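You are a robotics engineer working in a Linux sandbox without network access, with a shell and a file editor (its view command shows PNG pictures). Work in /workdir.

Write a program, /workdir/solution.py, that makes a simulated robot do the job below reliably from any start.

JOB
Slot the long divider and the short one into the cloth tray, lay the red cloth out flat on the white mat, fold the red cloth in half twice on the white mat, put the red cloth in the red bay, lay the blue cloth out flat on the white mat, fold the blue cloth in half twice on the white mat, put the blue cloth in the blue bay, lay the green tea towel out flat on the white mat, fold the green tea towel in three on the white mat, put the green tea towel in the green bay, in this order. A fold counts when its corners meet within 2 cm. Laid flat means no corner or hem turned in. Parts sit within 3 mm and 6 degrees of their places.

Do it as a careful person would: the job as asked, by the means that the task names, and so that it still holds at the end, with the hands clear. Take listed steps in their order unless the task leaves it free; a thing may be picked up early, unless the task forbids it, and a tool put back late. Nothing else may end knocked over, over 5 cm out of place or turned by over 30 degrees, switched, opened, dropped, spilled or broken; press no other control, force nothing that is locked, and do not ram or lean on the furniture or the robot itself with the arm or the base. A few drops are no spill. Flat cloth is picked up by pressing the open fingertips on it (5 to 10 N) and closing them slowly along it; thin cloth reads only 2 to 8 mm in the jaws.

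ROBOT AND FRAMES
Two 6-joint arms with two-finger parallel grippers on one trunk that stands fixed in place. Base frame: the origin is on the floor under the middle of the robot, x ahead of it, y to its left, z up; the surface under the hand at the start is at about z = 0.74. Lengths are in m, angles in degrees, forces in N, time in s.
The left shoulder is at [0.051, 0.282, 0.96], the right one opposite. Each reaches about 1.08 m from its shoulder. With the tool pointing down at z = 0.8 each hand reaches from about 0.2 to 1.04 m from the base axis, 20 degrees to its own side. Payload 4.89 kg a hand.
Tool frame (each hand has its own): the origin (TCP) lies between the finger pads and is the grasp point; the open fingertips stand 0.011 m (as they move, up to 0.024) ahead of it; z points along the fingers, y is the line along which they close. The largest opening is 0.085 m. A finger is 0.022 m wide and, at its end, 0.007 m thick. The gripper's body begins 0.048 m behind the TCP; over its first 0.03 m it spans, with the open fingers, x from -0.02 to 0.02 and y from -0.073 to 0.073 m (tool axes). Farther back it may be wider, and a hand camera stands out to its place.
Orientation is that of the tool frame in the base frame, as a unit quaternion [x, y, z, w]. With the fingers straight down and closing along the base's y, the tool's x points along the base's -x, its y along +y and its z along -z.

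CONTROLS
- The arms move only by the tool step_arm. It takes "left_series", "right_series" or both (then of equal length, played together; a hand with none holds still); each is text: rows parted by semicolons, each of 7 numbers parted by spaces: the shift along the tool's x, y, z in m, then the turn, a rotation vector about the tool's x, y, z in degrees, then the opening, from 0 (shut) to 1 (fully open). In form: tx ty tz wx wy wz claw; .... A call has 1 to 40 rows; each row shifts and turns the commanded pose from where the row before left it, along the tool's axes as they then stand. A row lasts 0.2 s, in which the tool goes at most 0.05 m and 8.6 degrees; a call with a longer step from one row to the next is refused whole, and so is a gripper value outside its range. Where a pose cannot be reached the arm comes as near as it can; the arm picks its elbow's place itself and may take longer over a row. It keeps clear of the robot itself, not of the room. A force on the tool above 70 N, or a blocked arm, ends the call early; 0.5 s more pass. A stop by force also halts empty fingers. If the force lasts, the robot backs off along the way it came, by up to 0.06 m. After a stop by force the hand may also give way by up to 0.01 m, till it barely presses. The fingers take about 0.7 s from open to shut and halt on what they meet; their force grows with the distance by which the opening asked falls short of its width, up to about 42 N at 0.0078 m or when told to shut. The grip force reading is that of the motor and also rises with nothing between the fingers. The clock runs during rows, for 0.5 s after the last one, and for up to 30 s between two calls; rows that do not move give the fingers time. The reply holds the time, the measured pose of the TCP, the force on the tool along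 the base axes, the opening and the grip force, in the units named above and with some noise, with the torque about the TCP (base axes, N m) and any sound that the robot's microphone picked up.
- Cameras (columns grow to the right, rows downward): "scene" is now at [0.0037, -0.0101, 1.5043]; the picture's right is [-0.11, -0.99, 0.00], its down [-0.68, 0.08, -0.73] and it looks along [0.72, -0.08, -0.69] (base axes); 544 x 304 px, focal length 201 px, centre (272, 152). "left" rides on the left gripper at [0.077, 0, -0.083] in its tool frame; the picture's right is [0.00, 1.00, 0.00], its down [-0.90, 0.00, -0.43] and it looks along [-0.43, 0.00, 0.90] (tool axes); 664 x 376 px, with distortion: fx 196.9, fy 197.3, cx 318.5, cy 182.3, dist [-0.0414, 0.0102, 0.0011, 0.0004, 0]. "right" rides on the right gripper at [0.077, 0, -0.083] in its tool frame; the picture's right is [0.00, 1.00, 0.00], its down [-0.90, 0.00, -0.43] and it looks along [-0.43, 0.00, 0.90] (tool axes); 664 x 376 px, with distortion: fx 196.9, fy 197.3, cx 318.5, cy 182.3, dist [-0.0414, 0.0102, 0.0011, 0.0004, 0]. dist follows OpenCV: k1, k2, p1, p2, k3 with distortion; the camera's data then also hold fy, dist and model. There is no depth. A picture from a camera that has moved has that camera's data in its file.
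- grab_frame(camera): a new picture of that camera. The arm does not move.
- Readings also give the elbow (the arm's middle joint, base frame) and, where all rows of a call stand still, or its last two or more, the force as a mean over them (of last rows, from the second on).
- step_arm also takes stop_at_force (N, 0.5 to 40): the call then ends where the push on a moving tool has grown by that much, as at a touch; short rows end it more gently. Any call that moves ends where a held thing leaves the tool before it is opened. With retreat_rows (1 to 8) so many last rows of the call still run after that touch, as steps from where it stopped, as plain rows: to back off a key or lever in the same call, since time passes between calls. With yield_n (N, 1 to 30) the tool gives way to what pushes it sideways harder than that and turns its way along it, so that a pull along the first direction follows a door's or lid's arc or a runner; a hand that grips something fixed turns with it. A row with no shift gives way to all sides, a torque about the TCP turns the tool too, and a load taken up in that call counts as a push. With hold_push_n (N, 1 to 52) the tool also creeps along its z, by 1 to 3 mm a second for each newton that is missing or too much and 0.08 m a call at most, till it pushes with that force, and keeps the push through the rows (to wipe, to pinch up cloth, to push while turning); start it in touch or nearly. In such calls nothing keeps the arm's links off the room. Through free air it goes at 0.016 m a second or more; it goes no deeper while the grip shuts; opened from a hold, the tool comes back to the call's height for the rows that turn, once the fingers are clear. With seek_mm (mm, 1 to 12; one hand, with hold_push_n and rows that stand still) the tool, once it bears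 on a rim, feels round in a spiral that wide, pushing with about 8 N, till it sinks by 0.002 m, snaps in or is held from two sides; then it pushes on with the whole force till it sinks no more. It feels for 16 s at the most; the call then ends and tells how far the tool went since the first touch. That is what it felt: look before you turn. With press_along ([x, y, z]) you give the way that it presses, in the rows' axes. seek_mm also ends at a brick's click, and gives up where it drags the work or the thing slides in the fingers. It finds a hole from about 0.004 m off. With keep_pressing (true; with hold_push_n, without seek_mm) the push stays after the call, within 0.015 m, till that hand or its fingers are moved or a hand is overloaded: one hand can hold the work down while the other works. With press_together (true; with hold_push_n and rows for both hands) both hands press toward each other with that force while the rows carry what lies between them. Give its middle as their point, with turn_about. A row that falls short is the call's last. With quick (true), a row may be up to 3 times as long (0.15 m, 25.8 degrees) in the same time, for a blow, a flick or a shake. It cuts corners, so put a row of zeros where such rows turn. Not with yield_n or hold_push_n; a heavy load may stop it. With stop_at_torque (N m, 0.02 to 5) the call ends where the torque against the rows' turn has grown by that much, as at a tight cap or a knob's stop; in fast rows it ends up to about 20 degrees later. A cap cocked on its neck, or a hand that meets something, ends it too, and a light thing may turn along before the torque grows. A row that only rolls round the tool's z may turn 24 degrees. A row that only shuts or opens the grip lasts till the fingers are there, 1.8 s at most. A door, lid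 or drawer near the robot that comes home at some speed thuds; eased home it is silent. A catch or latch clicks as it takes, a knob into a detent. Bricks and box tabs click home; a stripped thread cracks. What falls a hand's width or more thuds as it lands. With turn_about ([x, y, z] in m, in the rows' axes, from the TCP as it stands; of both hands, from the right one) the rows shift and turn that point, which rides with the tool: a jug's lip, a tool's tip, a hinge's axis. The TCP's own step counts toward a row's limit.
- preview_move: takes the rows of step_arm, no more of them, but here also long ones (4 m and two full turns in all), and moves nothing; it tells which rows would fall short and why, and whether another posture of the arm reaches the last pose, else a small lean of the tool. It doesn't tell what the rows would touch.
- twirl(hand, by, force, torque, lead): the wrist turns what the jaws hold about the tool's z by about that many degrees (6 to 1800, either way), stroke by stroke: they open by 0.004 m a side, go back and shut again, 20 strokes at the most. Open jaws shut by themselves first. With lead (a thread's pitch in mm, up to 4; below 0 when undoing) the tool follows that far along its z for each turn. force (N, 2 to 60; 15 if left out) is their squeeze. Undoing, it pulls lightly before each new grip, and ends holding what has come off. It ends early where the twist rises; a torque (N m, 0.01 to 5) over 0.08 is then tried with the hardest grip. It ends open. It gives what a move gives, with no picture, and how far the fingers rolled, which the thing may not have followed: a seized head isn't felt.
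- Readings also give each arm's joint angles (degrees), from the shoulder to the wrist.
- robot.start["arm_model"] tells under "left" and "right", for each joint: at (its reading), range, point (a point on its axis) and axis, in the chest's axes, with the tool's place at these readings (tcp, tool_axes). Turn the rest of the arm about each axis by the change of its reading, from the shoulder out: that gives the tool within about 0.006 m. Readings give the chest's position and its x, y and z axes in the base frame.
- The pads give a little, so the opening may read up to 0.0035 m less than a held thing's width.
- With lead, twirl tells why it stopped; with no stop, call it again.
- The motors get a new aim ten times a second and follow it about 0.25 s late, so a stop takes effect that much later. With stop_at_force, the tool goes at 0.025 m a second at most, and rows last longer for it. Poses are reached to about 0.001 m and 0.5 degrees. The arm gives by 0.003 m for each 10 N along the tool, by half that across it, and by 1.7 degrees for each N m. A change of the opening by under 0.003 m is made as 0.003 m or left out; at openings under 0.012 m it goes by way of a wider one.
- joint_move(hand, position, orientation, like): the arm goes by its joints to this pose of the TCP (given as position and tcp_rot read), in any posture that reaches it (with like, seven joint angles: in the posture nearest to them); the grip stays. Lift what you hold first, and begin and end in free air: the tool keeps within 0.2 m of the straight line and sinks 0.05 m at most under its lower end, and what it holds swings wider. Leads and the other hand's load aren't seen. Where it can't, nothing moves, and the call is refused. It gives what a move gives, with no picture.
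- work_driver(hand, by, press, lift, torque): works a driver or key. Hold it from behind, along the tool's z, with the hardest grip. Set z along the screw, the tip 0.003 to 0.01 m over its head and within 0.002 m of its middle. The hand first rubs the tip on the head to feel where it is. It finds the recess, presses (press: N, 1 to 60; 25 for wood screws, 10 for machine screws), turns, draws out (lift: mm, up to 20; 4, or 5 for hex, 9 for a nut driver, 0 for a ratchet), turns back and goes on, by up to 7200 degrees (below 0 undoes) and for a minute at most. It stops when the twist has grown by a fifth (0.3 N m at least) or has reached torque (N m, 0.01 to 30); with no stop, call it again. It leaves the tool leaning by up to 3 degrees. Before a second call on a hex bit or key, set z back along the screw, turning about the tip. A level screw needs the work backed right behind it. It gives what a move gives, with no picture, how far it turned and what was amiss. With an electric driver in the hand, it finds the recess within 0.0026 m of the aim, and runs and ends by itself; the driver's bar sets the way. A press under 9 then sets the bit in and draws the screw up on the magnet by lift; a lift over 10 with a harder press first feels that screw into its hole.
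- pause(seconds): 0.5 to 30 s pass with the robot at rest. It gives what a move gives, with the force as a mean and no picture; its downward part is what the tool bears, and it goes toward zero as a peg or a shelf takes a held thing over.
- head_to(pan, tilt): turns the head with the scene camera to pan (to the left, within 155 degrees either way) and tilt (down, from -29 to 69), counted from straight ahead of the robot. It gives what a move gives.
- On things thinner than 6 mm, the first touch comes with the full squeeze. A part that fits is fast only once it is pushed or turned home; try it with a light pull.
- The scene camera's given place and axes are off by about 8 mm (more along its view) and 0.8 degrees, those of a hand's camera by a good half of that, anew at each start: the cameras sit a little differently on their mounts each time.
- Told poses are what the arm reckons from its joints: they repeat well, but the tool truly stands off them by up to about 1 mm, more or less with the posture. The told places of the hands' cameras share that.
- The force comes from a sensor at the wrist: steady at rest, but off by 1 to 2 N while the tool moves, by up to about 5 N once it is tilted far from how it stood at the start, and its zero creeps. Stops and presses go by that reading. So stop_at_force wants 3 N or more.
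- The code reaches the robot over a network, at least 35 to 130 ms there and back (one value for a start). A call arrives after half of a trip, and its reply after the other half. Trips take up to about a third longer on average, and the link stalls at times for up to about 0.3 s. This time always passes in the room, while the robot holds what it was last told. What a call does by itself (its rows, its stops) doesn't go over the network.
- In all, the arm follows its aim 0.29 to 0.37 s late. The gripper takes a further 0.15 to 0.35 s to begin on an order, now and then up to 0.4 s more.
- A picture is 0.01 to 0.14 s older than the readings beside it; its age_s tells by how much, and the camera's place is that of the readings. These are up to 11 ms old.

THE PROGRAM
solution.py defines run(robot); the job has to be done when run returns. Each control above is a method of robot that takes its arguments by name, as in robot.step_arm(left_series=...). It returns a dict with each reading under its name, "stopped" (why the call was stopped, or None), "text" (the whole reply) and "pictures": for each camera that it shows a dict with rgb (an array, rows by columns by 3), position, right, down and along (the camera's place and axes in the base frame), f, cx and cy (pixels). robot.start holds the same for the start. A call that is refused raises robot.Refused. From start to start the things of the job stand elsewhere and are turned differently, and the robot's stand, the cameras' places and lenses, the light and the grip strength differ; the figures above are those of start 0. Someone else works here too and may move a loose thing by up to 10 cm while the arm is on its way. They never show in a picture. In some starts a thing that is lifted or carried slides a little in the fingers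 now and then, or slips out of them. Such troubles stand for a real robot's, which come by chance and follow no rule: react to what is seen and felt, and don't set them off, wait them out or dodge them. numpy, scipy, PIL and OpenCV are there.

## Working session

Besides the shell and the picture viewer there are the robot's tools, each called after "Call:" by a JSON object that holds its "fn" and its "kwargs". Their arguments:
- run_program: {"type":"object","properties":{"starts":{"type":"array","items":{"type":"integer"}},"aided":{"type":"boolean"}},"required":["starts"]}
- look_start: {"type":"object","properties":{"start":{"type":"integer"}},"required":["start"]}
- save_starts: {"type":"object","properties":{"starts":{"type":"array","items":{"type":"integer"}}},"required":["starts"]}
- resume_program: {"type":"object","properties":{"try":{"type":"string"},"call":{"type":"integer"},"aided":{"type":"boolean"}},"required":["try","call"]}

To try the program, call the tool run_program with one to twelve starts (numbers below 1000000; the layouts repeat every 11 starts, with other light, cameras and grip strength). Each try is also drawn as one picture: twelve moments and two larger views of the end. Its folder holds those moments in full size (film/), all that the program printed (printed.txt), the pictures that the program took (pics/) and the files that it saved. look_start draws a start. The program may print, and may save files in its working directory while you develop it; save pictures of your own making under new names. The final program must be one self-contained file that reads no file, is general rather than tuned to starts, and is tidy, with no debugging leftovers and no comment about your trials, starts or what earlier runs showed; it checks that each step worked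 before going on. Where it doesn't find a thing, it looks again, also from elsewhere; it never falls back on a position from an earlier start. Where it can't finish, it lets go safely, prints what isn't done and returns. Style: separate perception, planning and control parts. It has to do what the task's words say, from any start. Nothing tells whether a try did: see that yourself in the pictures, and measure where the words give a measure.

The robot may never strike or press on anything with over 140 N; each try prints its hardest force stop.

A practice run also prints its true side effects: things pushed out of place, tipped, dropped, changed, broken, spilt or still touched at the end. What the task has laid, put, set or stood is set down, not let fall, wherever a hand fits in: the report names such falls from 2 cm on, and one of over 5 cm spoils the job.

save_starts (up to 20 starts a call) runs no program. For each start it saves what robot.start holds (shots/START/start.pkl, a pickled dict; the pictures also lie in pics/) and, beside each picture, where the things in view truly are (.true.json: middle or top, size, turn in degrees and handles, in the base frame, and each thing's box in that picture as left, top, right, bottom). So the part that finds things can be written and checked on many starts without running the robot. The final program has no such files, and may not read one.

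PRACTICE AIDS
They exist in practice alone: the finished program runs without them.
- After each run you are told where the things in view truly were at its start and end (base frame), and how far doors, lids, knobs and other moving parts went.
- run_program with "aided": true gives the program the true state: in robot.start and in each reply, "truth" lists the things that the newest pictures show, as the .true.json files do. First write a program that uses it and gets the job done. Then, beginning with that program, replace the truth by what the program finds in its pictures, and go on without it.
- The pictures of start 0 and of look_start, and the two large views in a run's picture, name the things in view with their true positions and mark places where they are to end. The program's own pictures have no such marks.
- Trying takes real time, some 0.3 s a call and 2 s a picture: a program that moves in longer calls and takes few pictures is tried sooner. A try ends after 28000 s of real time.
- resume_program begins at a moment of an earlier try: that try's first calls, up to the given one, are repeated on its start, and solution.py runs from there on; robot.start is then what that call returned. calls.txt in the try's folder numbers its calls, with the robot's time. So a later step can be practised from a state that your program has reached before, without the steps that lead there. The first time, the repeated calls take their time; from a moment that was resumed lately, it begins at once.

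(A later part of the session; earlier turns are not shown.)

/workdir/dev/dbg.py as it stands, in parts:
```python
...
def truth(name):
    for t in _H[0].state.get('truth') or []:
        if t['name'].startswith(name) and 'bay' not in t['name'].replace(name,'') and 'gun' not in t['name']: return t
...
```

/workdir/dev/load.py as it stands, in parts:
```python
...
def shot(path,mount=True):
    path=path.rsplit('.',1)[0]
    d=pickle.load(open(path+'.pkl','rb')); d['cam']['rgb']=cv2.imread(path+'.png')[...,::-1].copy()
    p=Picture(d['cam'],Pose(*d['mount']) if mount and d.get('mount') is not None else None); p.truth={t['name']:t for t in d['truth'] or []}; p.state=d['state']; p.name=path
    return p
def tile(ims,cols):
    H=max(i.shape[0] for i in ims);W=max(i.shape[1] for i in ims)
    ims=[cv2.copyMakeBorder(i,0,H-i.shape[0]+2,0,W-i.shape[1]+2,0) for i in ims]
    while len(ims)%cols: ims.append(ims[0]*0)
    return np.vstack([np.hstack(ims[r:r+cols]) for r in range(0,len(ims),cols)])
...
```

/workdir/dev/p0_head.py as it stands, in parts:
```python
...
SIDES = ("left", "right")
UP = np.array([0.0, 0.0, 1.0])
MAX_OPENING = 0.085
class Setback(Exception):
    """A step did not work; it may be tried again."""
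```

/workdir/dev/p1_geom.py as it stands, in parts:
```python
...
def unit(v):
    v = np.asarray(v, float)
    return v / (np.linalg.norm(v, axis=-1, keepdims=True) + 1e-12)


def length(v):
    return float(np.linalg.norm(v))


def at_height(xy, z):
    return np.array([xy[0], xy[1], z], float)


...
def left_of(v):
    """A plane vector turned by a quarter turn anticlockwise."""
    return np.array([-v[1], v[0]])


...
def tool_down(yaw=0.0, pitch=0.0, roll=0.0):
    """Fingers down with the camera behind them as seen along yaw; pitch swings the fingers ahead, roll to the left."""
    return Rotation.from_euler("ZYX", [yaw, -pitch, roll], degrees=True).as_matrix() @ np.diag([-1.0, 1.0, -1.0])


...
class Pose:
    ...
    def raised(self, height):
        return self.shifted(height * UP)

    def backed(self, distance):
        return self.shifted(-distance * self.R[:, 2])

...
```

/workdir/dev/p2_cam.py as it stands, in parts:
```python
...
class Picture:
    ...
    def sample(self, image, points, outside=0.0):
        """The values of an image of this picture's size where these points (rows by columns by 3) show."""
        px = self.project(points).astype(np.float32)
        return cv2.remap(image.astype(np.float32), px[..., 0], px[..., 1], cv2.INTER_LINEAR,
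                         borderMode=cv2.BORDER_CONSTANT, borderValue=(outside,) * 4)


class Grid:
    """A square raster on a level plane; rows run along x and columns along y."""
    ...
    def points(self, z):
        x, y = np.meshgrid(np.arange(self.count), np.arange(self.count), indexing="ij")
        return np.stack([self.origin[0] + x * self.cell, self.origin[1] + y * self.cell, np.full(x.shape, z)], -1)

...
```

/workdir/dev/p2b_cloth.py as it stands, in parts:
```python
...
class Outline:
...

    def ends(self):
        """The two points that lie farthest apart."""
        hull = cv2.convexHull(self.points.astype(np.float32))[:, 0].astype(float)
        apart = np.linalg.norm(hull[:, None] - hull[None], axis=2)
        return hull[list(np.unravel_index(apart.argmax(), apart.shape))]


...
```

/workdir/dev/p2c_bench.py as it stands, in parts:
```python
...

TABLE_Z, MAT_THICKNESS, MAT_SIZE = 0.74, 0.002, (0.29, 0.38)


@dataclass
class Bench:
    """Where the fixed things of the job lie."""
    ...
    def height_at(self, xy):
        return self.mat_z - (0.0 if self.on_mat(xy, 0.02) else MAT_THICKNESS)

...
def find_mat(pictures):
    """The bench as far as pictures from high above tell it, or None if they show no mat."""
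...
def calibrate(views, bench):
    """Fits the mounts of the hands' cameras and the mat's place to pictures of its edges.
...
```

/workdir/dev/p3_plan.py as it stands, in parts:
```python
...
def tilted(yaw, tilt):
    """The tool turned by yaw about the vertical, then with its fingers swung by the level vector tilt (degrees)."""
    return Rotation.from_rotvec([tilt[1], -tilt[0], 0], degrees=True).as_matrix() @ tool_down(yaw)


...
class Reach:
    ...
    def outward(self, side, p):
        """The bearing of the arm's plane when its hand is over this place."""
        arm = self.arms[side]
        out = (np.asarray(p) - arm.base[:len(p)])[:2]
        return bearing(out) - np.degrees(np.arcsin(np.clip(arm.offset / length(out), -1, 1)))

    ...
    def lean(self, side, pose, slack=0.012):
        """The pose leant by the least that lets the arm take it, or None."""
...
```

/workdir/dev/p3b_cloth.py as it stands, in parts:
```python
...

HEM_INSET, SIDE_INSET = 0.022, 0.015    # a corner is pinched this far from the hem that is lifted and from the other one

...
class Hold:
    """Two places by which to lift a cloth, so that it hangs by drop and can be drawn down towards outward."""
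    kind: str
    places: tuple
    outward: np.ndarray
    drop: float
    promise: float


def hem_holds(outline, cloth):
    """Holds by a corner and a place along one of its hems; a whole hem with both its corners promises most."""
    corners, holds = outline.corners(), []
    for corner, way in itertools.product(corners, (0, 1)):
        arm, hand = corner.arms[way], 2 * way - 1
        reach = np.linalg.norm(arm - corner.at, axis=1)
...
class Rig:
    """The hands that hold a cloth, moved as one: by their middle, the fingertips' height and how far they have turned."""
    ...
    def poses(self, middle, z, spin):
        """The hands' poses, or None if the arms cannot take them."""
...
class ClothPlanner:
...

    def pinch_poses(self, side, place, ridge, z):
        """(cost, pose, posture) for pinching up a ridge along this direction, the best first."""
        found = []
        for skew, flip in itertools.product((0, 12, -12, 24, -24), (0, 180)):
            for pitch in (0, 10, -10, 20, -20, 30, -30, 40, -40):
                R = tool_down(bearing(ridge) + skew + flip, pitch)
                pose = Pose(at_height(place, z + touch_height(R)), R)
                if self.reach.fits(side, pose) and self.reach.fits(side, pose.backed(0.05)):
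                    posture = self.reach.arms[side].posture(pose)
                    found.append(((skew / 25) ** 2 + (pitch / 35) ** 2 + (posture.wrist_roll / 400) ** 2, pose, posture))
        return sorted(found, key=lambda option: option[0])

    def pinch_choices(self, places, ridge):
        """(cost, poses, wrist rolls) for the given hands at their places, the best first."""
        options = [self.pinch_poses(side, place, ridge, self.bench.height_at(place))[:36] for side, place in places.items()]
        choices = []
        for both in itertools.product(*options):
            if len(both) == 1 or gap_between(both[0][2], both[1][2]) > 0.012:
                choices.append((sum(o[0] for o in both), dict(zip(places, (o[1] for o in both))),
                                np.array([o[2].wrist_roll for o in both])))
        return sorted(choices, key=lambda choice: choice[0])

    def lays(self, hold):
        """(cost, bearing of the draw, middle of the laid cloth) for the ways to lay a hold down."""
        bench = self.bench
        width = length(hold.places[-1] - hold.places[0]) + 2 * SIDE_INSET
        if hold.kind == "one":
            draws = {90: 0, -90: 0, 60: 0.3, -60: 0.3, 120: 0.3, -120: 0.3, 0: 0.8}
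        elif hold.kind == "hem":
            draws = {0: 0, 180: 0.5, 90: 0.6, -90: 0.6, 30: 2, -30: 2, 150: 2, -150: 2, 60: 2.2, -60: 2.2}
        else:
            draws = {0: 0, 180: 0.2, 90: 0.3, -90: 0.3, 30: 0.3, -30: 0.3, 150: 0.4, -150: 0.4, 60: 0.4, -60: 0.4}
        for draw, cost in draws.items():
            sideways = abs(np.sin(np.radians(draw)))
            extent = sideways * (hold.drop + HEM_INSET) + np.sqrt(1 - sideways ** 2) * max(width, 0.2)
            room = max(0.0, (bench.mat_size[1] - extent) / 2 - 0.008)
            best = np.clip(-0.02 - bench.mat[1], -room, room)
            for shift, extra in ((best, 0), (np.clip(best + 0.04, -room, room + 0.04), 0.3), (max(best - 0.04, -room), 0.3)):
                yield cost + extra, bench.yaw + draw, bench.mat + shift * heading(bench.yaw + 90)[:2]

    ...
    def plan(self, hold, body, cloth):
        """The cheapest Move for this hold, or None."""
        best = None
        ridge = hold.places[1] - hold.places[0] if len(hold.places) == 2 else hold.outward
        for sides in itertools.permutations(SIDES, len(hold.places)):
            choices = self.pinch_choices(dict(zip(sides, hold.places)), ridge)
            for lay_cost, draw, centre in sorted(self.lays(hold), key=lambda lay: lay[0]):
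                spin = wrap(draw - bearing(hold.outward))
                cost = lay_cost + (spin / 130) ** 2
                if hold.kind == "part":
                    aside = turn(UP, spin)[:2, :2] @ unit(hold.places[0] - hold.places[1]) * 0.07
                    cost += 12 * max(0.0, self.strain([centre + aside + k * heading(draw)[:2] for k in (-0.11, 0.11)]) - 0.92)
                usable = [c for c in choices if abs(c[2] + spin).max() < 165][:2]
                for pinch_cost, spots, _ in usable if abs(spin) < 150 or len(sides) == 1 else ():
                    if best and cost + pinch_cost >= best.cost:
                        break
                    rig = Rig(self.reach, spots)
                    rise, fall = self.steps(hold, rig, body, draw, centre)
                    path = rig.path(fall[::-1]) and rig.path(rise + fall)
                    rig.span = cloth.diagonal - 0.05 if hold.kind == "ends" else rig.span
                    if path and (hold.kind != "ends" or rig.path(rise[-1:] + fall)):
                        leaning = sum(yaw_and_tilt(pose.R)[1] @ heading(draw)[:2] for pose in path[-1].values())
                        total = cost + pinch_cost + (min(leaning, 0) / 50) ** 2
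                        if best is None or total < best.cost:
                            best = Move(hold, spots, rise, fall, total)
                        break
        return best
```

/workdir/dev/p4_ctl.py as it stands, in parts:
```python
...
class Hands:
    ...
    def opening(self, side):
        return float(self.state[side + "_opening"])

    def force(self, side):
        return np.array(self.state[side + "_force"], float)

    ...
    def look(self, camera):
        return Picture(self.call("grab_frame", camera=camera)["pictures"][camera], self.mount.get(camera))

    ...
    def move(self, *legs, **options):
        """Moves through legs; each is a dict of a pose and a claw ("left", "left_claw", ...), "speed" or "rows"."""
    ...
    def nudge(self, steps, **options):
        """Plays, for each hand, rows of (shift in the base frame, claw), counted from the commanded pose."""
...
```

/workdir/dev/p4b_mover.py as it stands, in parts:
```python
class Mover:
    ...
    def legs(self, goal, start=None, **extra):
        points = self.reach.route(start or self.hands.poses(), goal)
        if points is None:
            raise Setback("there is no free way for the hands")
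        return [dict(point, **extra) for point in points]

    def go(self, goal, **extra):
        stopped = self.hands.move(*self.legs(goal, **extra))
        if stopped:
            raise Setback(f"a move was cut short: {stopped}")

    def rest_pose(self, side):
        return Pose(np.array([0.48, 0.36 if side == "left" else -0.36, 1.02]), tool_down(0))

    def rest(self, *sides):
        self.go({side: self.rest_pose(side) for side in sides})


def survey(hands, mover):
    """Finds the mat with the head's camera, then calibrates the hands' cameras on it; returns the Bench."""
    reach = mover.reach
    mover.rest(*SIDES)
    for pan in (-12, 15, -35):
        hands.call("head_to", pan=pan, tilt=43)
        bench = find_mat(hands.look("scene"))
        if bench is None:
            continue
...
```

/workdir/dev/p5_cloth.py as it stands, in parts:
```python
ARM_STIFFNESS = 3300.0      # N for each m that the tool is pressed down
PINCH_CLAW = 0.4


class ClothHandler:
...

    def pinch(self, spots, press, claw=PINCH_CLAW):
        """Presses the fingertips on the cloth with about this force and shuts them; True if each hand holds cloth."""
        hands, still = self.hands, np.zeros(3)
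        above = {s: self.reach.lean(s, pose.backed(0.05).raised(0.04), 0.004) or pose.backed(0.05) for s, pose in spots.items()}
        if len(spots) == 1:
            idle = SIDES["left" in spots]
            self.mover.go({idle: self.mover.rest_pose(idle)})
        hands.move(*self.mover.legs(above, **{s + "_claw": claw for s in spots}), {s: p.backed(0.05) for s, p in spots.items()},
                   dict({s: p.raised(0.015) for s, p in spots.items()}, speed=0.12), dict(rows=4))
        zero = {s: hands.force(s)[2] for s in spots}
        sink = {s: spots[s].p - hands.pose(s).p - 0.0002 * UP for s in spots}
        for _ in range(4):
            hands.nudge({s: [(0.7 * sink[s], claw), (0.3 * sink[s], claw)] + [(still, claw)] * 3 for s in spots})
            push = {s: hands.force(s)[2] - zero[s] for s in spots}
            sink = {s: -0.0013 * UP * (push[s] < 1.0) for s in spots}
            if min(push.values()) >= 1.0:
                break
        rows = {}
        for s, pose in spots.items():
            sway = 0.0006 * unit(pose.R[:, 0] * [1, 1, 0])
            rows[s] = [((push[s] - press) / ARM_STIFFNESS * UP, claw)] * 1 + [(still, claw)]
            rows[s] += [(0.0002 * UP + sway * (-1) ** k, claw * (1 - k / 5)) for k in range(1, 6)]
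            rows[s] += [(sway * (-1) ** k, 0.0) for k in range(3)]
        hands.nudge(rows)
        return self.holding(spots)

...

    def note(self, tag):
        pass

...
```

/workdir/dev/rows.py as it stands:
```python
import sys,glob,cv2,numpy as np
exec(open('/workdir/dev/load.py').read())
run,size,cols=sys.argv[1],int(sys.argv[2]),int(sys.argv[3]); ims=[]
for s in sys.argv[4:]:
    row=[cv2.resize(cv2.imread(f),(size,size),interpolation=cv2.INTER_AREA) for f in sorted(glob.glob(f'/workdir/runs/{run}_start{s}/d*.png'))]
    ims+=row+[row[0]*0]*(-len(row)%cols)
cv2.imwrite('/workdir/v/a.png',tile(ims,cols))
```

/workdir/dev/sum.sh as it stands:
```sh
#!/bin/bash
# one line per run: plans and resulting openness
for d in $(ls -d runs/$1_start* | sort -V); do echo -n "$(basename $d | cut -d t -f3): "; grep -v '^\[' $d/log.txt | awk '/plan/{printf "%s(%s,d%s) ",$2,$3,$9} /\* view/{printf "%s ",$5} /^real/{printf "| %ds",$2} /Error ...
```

```bash
cd /workdir; dev/sum.sh 011; python3 dev/rows.py 011 248 8 2 3 5 7 8 9
```

```text
0: 0.27 one(0.48,d-90) 0.5 part(0.89,d0) 0.68 hem(2.77,d0) 0.98 | 436s
1: 0.32 one(0.44,d90) 0.41 one(0.07,d90) 0.37 part(1.03,d0) 0.43 part(0.71,d0) 0.35 part(0.26,d0) 0.37 one(0.11,d-90) 0.65 ends(0.4,d0) 0.27 | 830s
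2: 0.29 part(0.52,d-180) 0.33 part(0.43,d-90) 0.61 hem(2.39,d0) 0.61 ends(0.41,d90) 0.63 hem(1.53,d-180) 0.63 hem(1.21,d180) 0.63 part(0.97,d-180) 0.81 | 540s
3: 0.31 one(0.39,d90) 0.47 one(0.13,d-90) 0.47 part(0.81,d-180) 0.63 hem(2.49,d0) 0.85 hem(1.64,d90) 0.89 hem(1.92,d-90) 0.87 part(1.09,d-180) 0.83 | 541s
4: 0.3 one(0.54,d90) 0.59 part(0.75,d0) 0.61 part(0.68,d0) 0.56 part(0.49,d-180) 0.47 part(0.33,d-180) 0.45 part(0.32,d0) 0.48 ends(0.44,d-180) 0.49 | 767s
5: 0.2 one(0.43,d-90) 0.46 hem(1.8,d-180) 0.51 hem(1.83,d-180) 0.46 part(0.89,d0) 0.66 hem(1.42,d0) 0.65 part(0.64,d-180) 0.59 part(0.49,d180) 0.52 | 709s
6: 0.3 one(0.56,d90) 0.51 part(0.15,d-180) 0.51 part(0.29,d0) 0.62 part(0.27,d0) 0.83 part(0.37,d-90) 0.61 one(0.16,d-90) 0.44 ends(0.42,d0) 0.52 | 807s
7: 0.18 one(0.49,d90) 0.48 part(0.6,d-180) 0.41 part(0.37,d0) 0.38 part(0.4,d-180) 0.42 part(0.24,d0) 0.42 part(0.27,d0) 0.41 part(0.36,d0) 0.37 | 761s
8: 0.32 one(0.42,d-90) 0.35 part(0.42,d0) 0.55 hem(2.84,d-180) 0.6 hem(1.45,d90) 0.83 hem(1.63,d-90) 0.89 hem(1.26,d0) 0.85 hem(1.49,d-180) 0.47 | 557s
9: 0.32 one(0.51,d-90) 0.45 ends(0.37,d0) 0.48 part(0.82,d-90) 0.48 part(0.72,d-180) 0.4 part(0.54,d-90) 0.9 hem(3.01,d0) 0.38 ends(0.3,d-90) 0.46 | 632s
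10: 0.25 one(0.38,d-90) 0.47 ends(0.43,d-180) 0.46 part(0.93,d0) 0.47 part(0.46,d0) 0.44 part(0.32,d0) 0.39 part(0.22,d0) 0.76 hem(1.52,d-90) 0.89 | 750s
```

View /workdir/v/a.png

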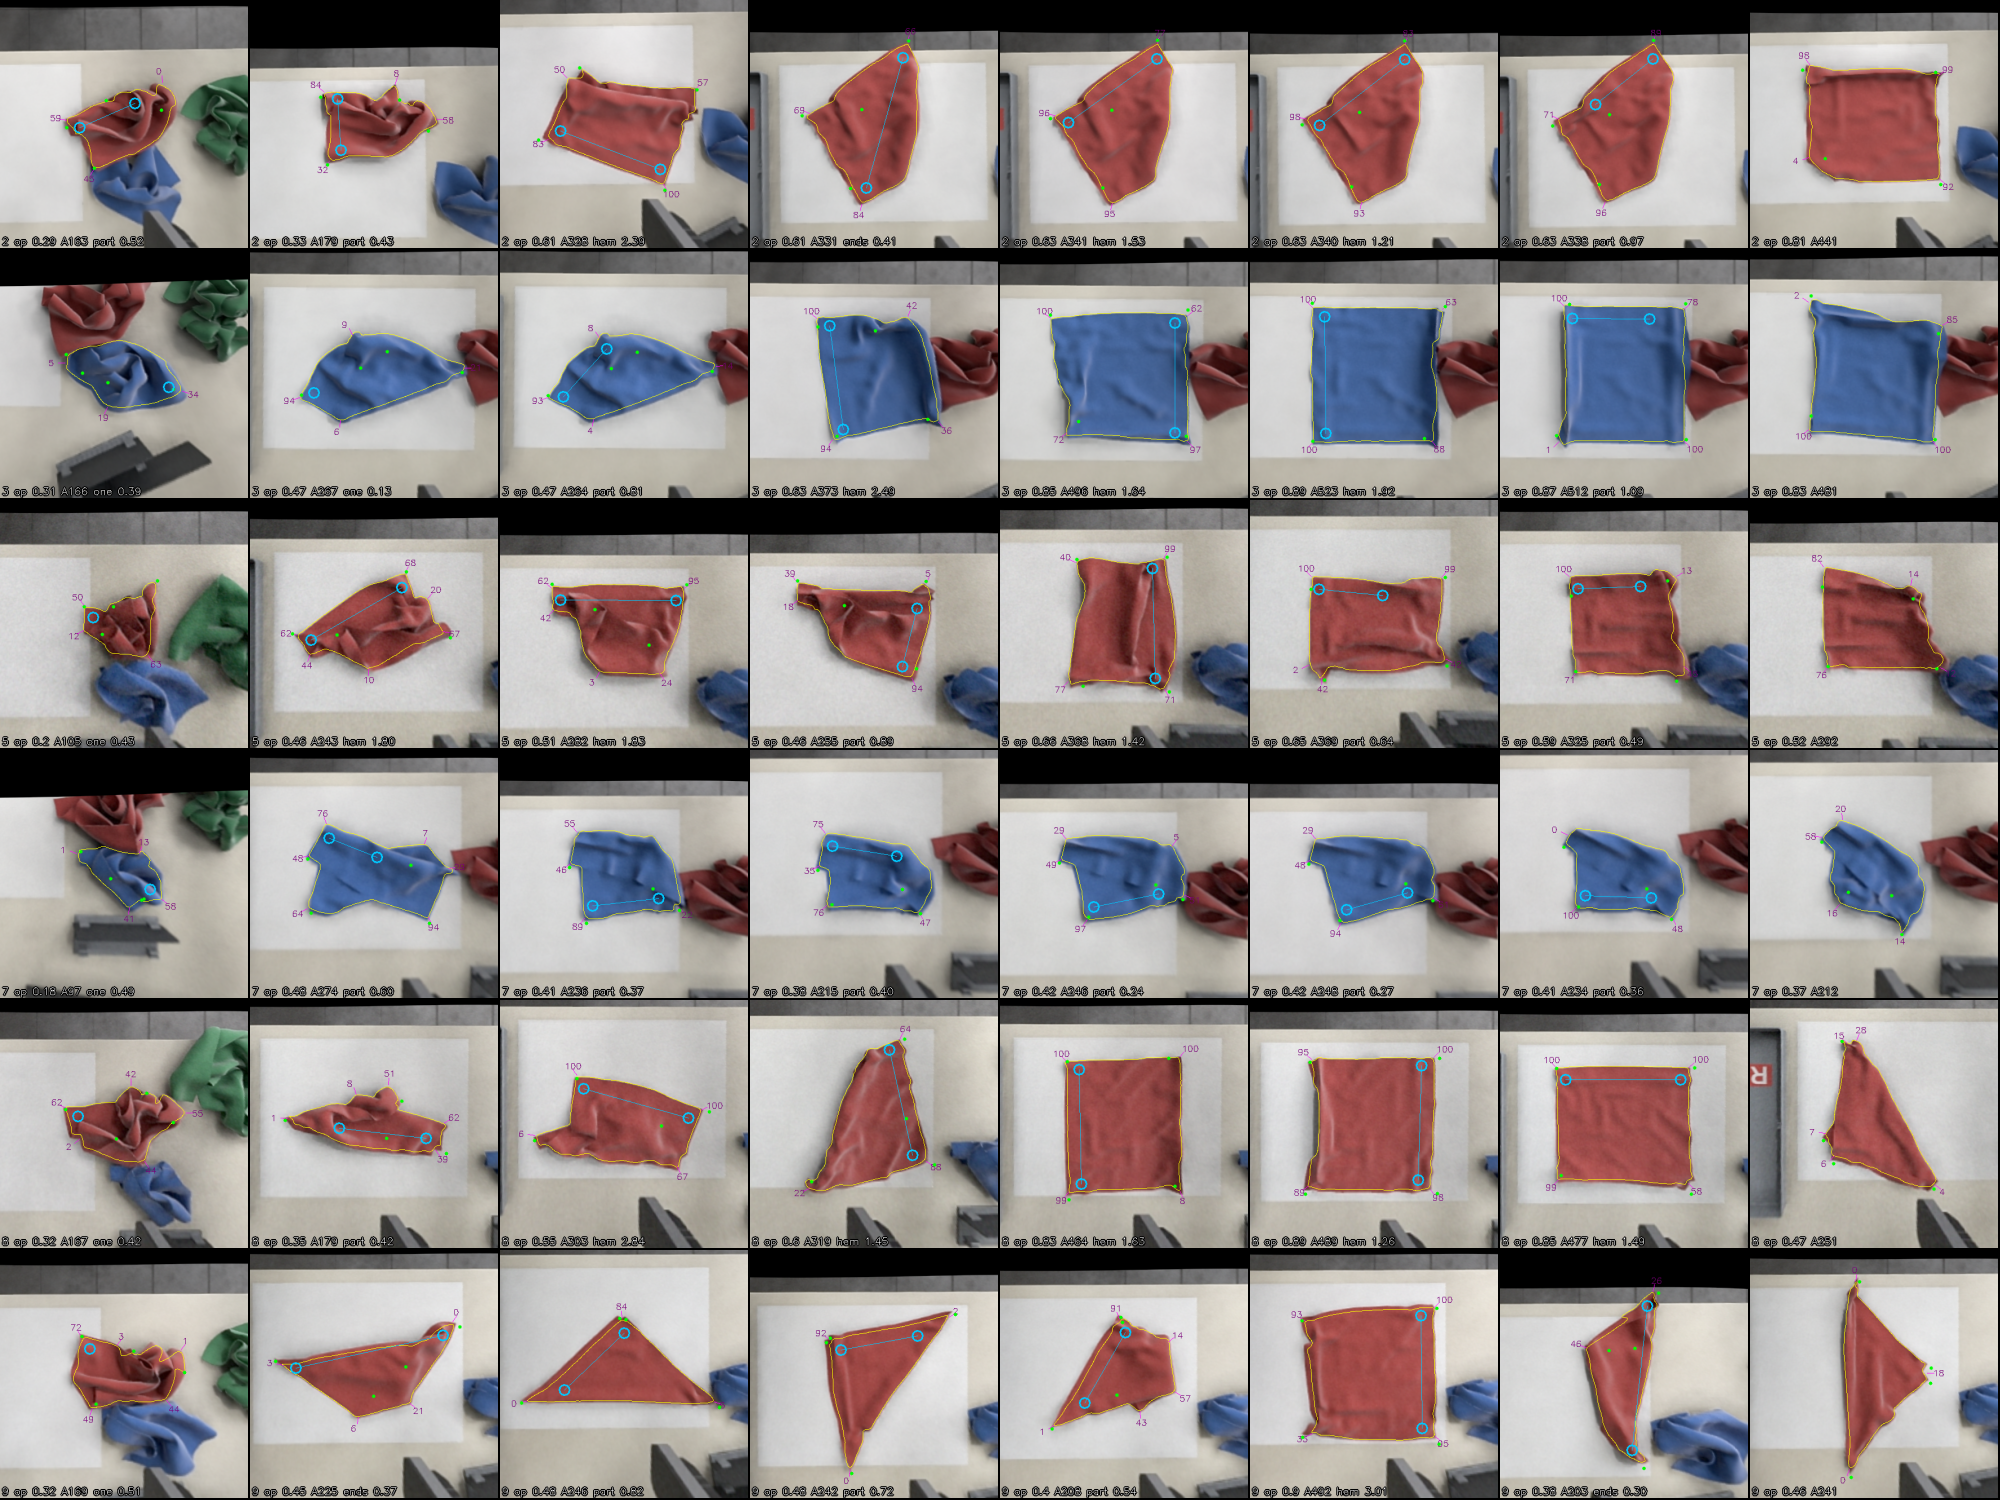

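```bash
cd /workdir; ls runs/011_start0/ | tr '\n' ' '; grep -A100 'fold 0' runs/011_start0/log.txt | cut -c1-250; cat > /tmp/a.py <<'E'
exec(open('/workdir/dev/load.py').read())
fs=sorted(glob.glob('runs/011_start0/g*_right.png'))[-3:]
ims=[]
for f in fs:
    p=shot(f); t=p.truth['red cloth']; g=Grid(t['centre'],0.16,0.0005); im=p.sample(p.rgb,g.points(0.744)); ims.append(np.clip(im*1.6,0,255).astype(np.uint8)[...,::-1]); print(t)
cv2.imwrite('v/a.png',tile(ims,3))
E
python3 /tmp/a.py
```

```text
calls.txt d0003.png d0013.png d0022.png d0031.png d0039.png d0048.png film film.png g0002_left.pkl g0002_left.png g0003_right.pkl g0003_right.png g0012_left.pkl g0012_left.png g0013_right.pkl g0013_right.png g0021_left.pkl g0021_left.png g0022_right.pkl g0022_right.png g0030_left.pkl g0030_left.png g0031_right.pkl g0031_right.png g0038_left.pkl g0038_left.png g0039_right.pkl g0039_right.png g0047_left.pkl g0047_left.png g0048_right.pkl g0048_right.png log.txt pics printed.txt solution.py    fold 0.022 0.4 0
[32] step_arm  6s t=115.7 l:[0.838 0.09  0.781] o=0.0343 F=[-0.5, -0.7, 0.8] r:[ 0.833 -0.124  0.78 ] o=0.034 F=[0.5, -0.1, -0.6] 
[33] step_arm  5s t=117.4 l:[0.839 0.088 0.766] o=0.0343 F=[-0.3, 0.4, 2.9] r:[ 0.834 -0.123  0.767] o=0.034 F=[-0.8, -1.2, 3.2] 
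[34] step_arm  42s t=131.4 l:[0.839 0.088 0.767] o=0.0023 F=[-1.3, 0.1, 4.1] r:[ 0.833 -0.123  0.768] o=0.002 F=[0.9, 0.0, 1.8] 
   held True
    * pinched red open 0.91 [[0.633, 0.108, 0.752], [0.632, -0.136, 0.747], [0.838, -0.14, 0.742], [0.852, 0.101, 0.743]] sides [0.244 0.206 0.241 0.219] top 0.755
[35] step_arm  16s t=136.0 l:[0.673 0.093 0.776] o=0.0023 F=[0.0, 0.5, 2.0] r:[ 0.668 -0.12   0.776] o=0.002 F=[0.8, 0.1, 0.5] 
    * over red open 0.49 [[0.632, 0.107, 0.751], [0.632, -0.14, 0.747], [0.678, -0.133, 0.746], [0.685, 0.107, 0.746]] sides [0.247 0.047 0.24  0.053] top 0.763
[36] step_arm  5s t=138.1 l:[0.673 0.093 0.836] o=0.0422 F=[0.1, 0.5, -0.1] r:[ 0.668 -0.12   0.835] o=0.0419 F=[0.3, -0.4, -0.6] 
[37] step_arm  3s t=141.5 l:[0.741 0.116 1.032] o=0.0851 F=[-0.5, 0.2, -0.4] r:[ 0.74  -0.154  1.032] o=0.0851 F=[0.9, -1.0, -0.5] 
[38] grab_frame left 1s t=141.5 
[39] grab_frame right 1s t=141.5 
    * fold1 red open 0.49 [[0.632, 0.107, 0.751], [0.632, -0.139, 0.747], [0.668, -0.137, 0.746], [0.68, 0.106, 0.754]] sides [0.246 0.036 0.243 0.048] top 0.756
[40] step_arm  2s t=144.2 l:[0.48  0.36  1.019] o=0.0851 F=[-0.6, 1.8, 0.1] 
[41] step_arm  3s t=148.0 r:[0.69  0.083 0.781] o=0.0343 F=[0.3, -0.5, -0.8] 
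[42] step_arm  4s t=149.7 r:[0.691 0.082 0.768] o=0.0347 F=[-0.6, -0.4, 4.5] 
[43] step_arm  13s t=153.8 r:[0.692 0.082 0.769] o=0.0026 F=[-0.9, -1.4, 5.9] 
   held True 0.022 0.0026
    * pinched red open 0.43 [[0.66, 0.104, 0.767], [0.631, -0.126, 0.747], [0.667, -0.125, 0.746], [0.684, 0.093, 0.744]] sides [0.233 0.036 0.219 0.035] top 0.777
[44] step_arm  18s t=158.6 r:[ 0.689 -0.092  0.778] o=0.0026 F=[0.3, -0.1, 0.3] 
    * over red open 0.23 [[0.676, -0.045, 0.778], [0.63, -0.125, 0.747], [0.665, -0.123, 0.754], [0.68, -0.078, 0.752]] sides [0.097 0.036 0.047 0.042] top 0.784
[45] step_arm  12s t=160.9 r:[ 0.689 -0.092  0.838] o=0.0429 F=[0.6, -0.3, -0.2] 
[46] step_arm  6s t=164.2 l:[0.74  0.116 1.033] o=0.0851 F=[-0.9, 0.3, 0.6] r:[ 0.741 -0.155  1.031] o=0.0851 F=[0.3, -0.3, -0.8] 
[47] grab_frame left 2s t=164.2 
[48] grab_frame right 1s t=164.2 
    * fold2 red open 0.23 [[0.667, -0.042, 0.778], [0.63, -0.125, 0.747], [0.665, -0.124, 0.753], [0.68, -0.07, 0.767]] sides [0.096 0.036 0.058 0.033] top 0.778
real 436.4311406612396
{'name': 'red cloth', 'centre': [0.742, -0.016, 0.744], 'corners': [[0.861, 0.103, 0.743], [0.623, 0.109, 0.752], [0.621, -0.135, 0.747], [0.855, -0.139, 0.743]], 'top_z': 0.752, 'own_corners': [[0.623, 0.109, 0.752], [0.621, -0.135, 0.747], [0.855, -0.139, 0.743], [0.861, 0.103, 0.743]], 'lies_open': 0.98}
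{'name': 'red cloth', 'centre': [0.691, -0.016, 0.745], 'corners': [[0.752, 0.106, 0.743], [0.632, 0.107, 0.751], [0.632, -0.139, 0.747], [0.742, -0.141, 0.743]], 'top_z': 0.756, 'own_corners': [[0.632, 0.107, 0.751], [0.632, -0.139, 0.747], [0.668, -0.137, 0.746], [0.68, 0.106, 0.754]], 'lies_open': 0.49}
{'name': 'red cloth', 'centre': [0.692, -0.07, 0.75], 'corners': [[0.636, -0.01, 0.754], [0.63, -0.125, 0.747], [0.739, -0.135, 0.743], [0.757, -0.028, 0.743]], 'top_z': 0.778, 'own_corners': [[0.667, -0.042, 0.778], [0.63, -0.125, 0.747], [0.665, -0.124, 0.753], [0.68, -0.07, 0.767]], 'lies_open': 0.23}
```

View /workdir/v/a.png

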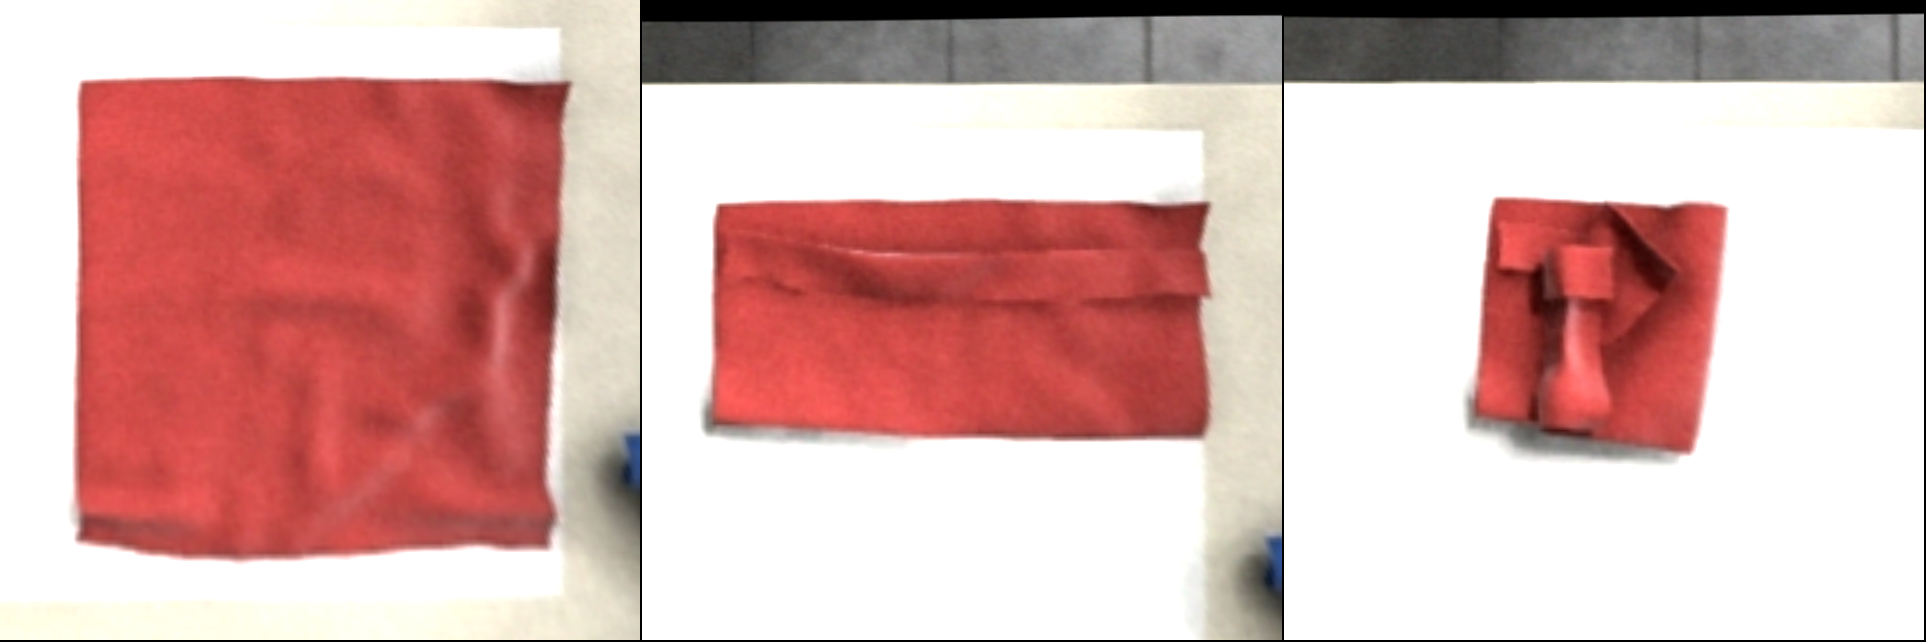

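```bash
cd /workdir; python3 - <<'E'
f='dev/p4b_mover.py'; s=open(f).read()
a=s.index('def survey')
s=s[:a]+'''def mat_views(hands, mover, bench):
    """Pictures of the mat from several sides and heights, for each hand."""
    reach, views = mover.reach, {side: [] for side in SIDES}
    mover.rest("left")
    for side in SIDES[::-1]:
        base = reach.arms[side].base[:2]
        out = unit(bench.mat - base)
        radius = min(length(bench.mat - base) - 0.02, 0.82)
        for yaw, height, tilt, back in ((-115, 0.30, 0, 0), (-45, 0.13, 0, 0), (20, 0.26, 28, 0.1), (115, 0.2, 0, 0)):
            place = at_height(base + (radius - back) * out, bench.mat_z + height)
            pose = reach.lean(side, Pose(place, tilted(reach.outward(side, place) + yaw, tilt * out)))
            if pose:
                mover.go({side: pose}, **{side + "_claw": 1.0})
                views[side].append(hands.look(side))
        mover.rest(side)
    return views


def survey(hands, mover):
    """Finds the mat from high above, then calibrates the hands' cameras on it; returns the Bench."""
    for aside in (None, 0.0, -0.12, 0.12):
        if aside is not None:
            mover.go({side: Pose(np.array([0.55, aside + y, 1.1]), tool_down(0)) for side, y in zip(SIDES, (0.15, -0.2))})
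        bench = find_mat([hands.look(side) for side in SIDES])
        if bench is None:
            continue
        mover.reach.wall_y = bench.mat[1] - WALL_FROM_MAT
        mounts, bench, misfit = calibrate(mat_views(hands, mover, bench), bench)
        if misfit < 0.001:
            hands.mount = mounts
            mover.reach.wall_y = bench.mat[1] - WALL_FROM_MAT
            return bench
    raise Setback("the white mat was not found")
'''
s=s.replace('''    def rest_pose(self, side):
        return Pose(np.array([0.48, 0.36 if side == "left" else -0.36, 1.02]), tool_down(0))
''','''    def rest_pose(self, side):
        y = 0.36 if side == "left" else max(-0.36, self.reach.wall_y + 0.22)
        return Pose(np.array([0.48, y, 1.02]), tool_down(0))
''')
open(f,'w').write(s)
f='dev/p2c_bench.py'; s=open(f).read()
s=s.replace("MAT_SIZE = 0.74, 0.002, (0.29, 0.38)\n","MAT_SIZE = 0.74, 0.002, (0.29, 0.38)\nWALL_FROM_MAT = 0.555       # the side wall stands this far to the right of the mat's middle\n")
open(f,'w').write(s)

f='dev/p2b_cloth.py'; s=open(f).read()
s=s.replace('''    def ends(self):
''','''    def quad(self):
        """The four corners, anticlockwise, of the straight-sided shape that fits the outline best."""
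        corners = cv2.boxPoints(cv2.minAreaRect(self.points.astype(np.float32) * 1000)).astype(float) / 1000
        if cv2.contourArea(corners.astype(np.float32), oriented=True) < 0:
            corners = corners[::-1]
        for _ in range(2):
            along = unit(np.roll(corners, -1, axis=0) - corners)
            nearest = np.argmin([abs((self.points - c) @ left_of(u)) for c, u in zip(corners, along)], axis=0)
            lines = []
            for k in range(4):
                part = self.points[nearest == k]
                part = part[len(part) // 10:] if len(part) > 10 else corners[[k, (k + 1) % 4]]
                fit = cv2.fitLine((part * 1000).astype(np.float32), cv2.DIST_HUBER, 0, 0.01, 0.01)[:, 0].astype(float)
                lines.append((fit[2:] / 1000, fit[:2] if abs(fit[:2] @ along[k]) > 0.9 else along[k]))
            corners = np.array([p + u * ((q - p) @ left_of(v)) / (u @ left_of(v))
                                for (p, u), (q, v) in zip(lines[-1:] + lines[:-1], lines)])
        return corners

    def ends(self):
''')
open(f,'w').write(s)

f='dev/p3b_cloth.py'; s=open(f).read()
s=s.replace('''    drop: float
    promise: float
''','''    drop: float
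    promise: float = 1.0
    layers: int = 1
    claw: float = 0.4

    @property
    def ridge(self):
        return self.outward if self.kind == "one" else left_of(self.outward)
''')
s=s.replace('''    def pinch_choices(self, places, ridge):
        """(cost, poses, wrist rolls) for the given hands at their places, the best first."""
        options = [self.pinch_poses(side, place, ridge, self.bench.height_at(place))[:36] for side, place in places.items()]
''','''    def pinch_choices(self, hold, sides):
        """(cost, poses, wrist rolls) for the given hands at the places of a hold, the best first."""
        places = dict(zip(sides, hold.places))
        skews = (0,) if hold.kind in ("crease", "edge") else (0, 12, -12, 24, -24)
        options = [self.pinch_poses(side, place, hold.ridge, self.bench.height_at(place) + LAYER * (hold.layers - 1), skews)[:36]
                   for side, place in places.items()]
''')
s=s.replace("def pinch_poses(self, side, place, ridge, z):","def pinch_poses(self, side, place, ridge, z, skews):")
s=s.replace("itertools.product((0, 12, -12, 24, -24), (0, 180))","itertools.product(skews, (0, 180))")
s=s.replace("HEM_INSET, SIDE_INSET = 0.022, 0.015 ","LAYER = 0.001                           # the thickness of one layer of cloth\nHEM_INSET, SIDE_INSET = 0.021, 0.015 ")
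s=s.replace('''        ridge = hold.places[1] - hold.places[0] if len(hold.places) == 2 else hold.outward
''','')
s=s.replace("self.pinch_choices(dict(zip(sides, hold.places)), ridge)","self.pinch_choices(hold, sides)")
s=s.replace('''        elif hold.kind == "hem":
''','''        elif hold.kind in ("crease", "edge"):
            draws = {0: 0, 180: 0.1, 90: 0, -90: 0}
        elif hold.kind == "hem":
''')
open(f,'w').write(s)

f='dev/p5_cloth.py'; s=open(f).read()
a=s.index('    def pinch('); b=s.index('    def note(')
s=s[:a]+'''    def touch(self, spots, press, claw):
        """Brings the fingertips down on their spots till they press with about this force."""
        hands, still = self.hands, np.zeros(3)
        above = {s: self.reach.lean(s, pose.backed(0.05).raised(0.04), 0.004) or pose.backed(0.05) for s, pose in spots.items()}
        if len(spots) == 1:
            self.mover.rest(SIDES["left" in spots])
        hands.move(*self.mover.legs(above, **{s + "_claw": claw for s in spots}), {s: p.backed(0.05) for s, p in spots.items()},
                   dict({s: p.raised(0.015) for s, p in spots.items()}, speed=0.12), dict(rows=4))
        zero = {s: hands.force(s)[2] for s in spots}
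        sink = {s: spots[s].p - hands.pose(s).p - 0.0002 * UP for s in spots}
        for _ in range(4):
            hands.nudge({s: [(0.7 * sink[s], claw), (0.3 * sink[s], claw)] + [(still, claw)] * 3 for s in spots})
            push = {s: hands.force(s)[2] - zero[s] for s in spots}
            sink = {s: -0.0013 * UP * (push[s] < 1.0) for s in spots}
            if min(push.values()) >= 1.0:
                break
        return {s: [((push[s] - press) / ARM_STIFFNESS * UP, claw), (still, claw)] for s in spots}

    def pinch(self, spots, press, claw, slide=np.zeros(3)):
        """Presses the fingertips on the cloth and shuts them while the hand slides; True if each hand holds cloth."""
        rows, count = self.touch(spots, press, claw), int(round(claw / 0.08))
        for s, pose in spots.items():
            sway = 0.0006 * unit(pose.R[:, 0] * [1, 1, 0])
            rise = np.diff(finger_reach(np.linspace(claw, 0, count + 1))) * abs(pose.R[2, 2])
            rows[s] += [(rise[k - 1] * UP + sway * (-1) ** k + slide / count, claw * (1 - k / count)) for k in range(1, count + 1)]
            rows[s] += [(sway * (-1) ** k, 0.0) for k in range(3)]
        self.hands.nudge(rows)
        return self.holding(spots)

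    def holding(self, sides):
        return all(self.hands.opening(side) > 0.0006 for side in sides)

    def let_go(self, sides):
        away = {s: self.hands.pose(s).backed(0.06) for s in sides}
        self.hands.move({s + "_claw": 0.6 for s in sides}, dict(rows=1), away)

    def follow(self, path, speed):
        """Takes the hands along a path; goes on with one hand if the other loses its hold. False if both have."""
        hands = self.hands
        for _ in range(3):
            stopped = hands.move(*[dict(poses, speed=speed) for poses in path])
            if not any(self.holding([side]) for side in path[0]):
                return False
            if not stopped:
                break
            side = next(iter(path[0]))
            path = path[nearest_leg([poses[side].p for poses in path], hands.pose(side).p):]
        return True

    def lift_and_lay(self, move, cloth, press=6.0):
        hands, rig, hold = self.hands, Rig(self.reach, move.spots), move.hold
        slide = at_height(-hold.outward * hold.claw * MAX_OPENING / 2 * (hold.kind == "edge"), 0.0)
        if not self.pinch(move.spots, press, hold.claw, slide) or not self.follow(rig.path(move.rise), 0.18):
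            return self.let_go(move.spots)
        self.note("lifted")
        if hold.kind == "ends" and rig.span < cloth.diagonal - 0.05 and self.holding(move.spots):
            rig.span = cloth.diagonal - 0.05
            taut = hands.move(dict(rig.poses(*move.rise[-1]), speed=0.02), stop_at_force=3)
            rig.span = length(hands.pose("left").p - hands.pose("right").p) - (0.004 if taut else 0.0)
        self.follow(rig.path(move.fall), 0.15)
        self.note("laid")
        self.release(move)

    def release(self, move):
        self.let_go(move.spots)

'''+s[b:]
s=s.replace("PINCH_CLAW = 0.4\n","")
open(f,'w').write(s)
E
grep -n "0.011\|0.024\|tip" dev/kin.py dev/x[2-6].py dev/t*.py | head -20; cat dev/pstat.py
```

```text
dev/x3.py:16:        H.move(dict(right=G.raised(0.024),right_claw=0,rows=5),dict(rows=3)); show(N,'pinched'); H.look('left')
dev/x3.py:19:            H.move(dict(right=G.raised(0.03),speed=0.08),dict(right=G.raised(0.0245),rows=2),dict(rows=1),dict(right=G.raised(0.0225),right_claw=op+0.1,rows=5),dict(rows=3),dict(right=G.raised(0.09),speed=0.1))
dev/x4.py:3:def tip_drop(R):
dev/x4.py:4:    """height of the TCP over the surface when the nearly shut fingertips touch"""
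dev/x4.py:35:        for t in o.tips(): cv2.line(im,P(t.at),P(t.at-0.015*t.inward),(255,0,255),1); cv2.putText(im,f'{t.angle:.0f}/{t.bluntness*1000:.0f}',P(t.at-0.02*t.inward),0,0.38,(120,0,120),1)
dev/x4.py:49:                    R=tool_down(yaw,sg*pitch); P=Pose(at_height(xy,s.z+tip_drop(R)),R)
dev/x4.py:77:        for tp in o.tips():
dev/x4.py:94:        tips=o.tips(); pairs=[]
dev/x4.py:95:        for a,b in itertools.combinations(tips,2):
dev/x5.py:16:                    R=tool_down(yaw,sg*pitch); P=Pose(at_height(p,s.z+tip_drop(R)),R)
import sys,glob,re,numpy as np
def hands(l): return {m[0]:(np.array(m[1].split(),float),float(m[2]),eval(m[3])) for m in re.findall(r'([lr]):\[([^\]]*)\] o=([\d.]+) F=(\[[^\]]*\])',l)}
rows=[]
for d in sorted(glob.glob(f'runs/{sys.argv[1]}_start*')):
    L=open(d+'/log.txt').read().split('\n'); C=None
    for i,l in enumerate(L):
        if '* view' in l: C=np.array(eval(re.search(r'\[\[.*\]\]',l)[0]))
        if 'plan' in l:
            kind=l.split()[1]; j=i+1; t0=None
            while j<len(L) and 'plan' not in L[j]:
                h=hands(L[j])
                if h and all(v[1]<0.02 for v in h.values()) and all(v[0][2]<0.8 for v in h.values()): break
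                j+=1
            if j>=len(L) or 'plan' in L[j]: continue
            dt=float(re.search(r't=([\d.]+)',L[j])[1])-float(re.search(r't=([\d.]+)',L[j-1])[1]); pre=hands(L[j-1])
            after=[hands(x) for x in L[j+1:j+7] if hands(x)]; after=[a for a in after if all(v[1]<0.02 for v in a.values())]
            for s,(p,o,F) in h.items():
                c=C[np.argmin(np.linalg.norm(C[:,:2]-p[:2],axis=1))]; v=p[:2]-c[:2]
                if len(h)==2:
                    u=h['l' if s=='r' else 'r'][0][:2]-p[:2]; u/=np.linalg.norm(u); a,b=v@u,abs(v[0]*u[1]-v[1]*u[0])
                else: a,b=np.linalg.norm(v),0
                end=after[-1][s][1] if after else -1
                rows.append((o,f"{d[-2:]} {kind:4} {s} along {a*1e3:4.0f} in {b*1e3:4.0f} z {p[2]:.3f} F {pre[s][2][2]:4.1f}->{F[2]:4.1f} o {o*1e3:3.1f} end {end*1e3:4.1f} dt {dt:.1f}"+(' LOST' if end==0 or o==0 else '')))
print(len(rows),'pinches; lost',sum('LOST' in r[1] for r in rows))
for o,r in sorted(rows):
    if 'LOST' in r or o>0.0036 or ('hem' in r and len(sys.argv)>2): print(r)
```

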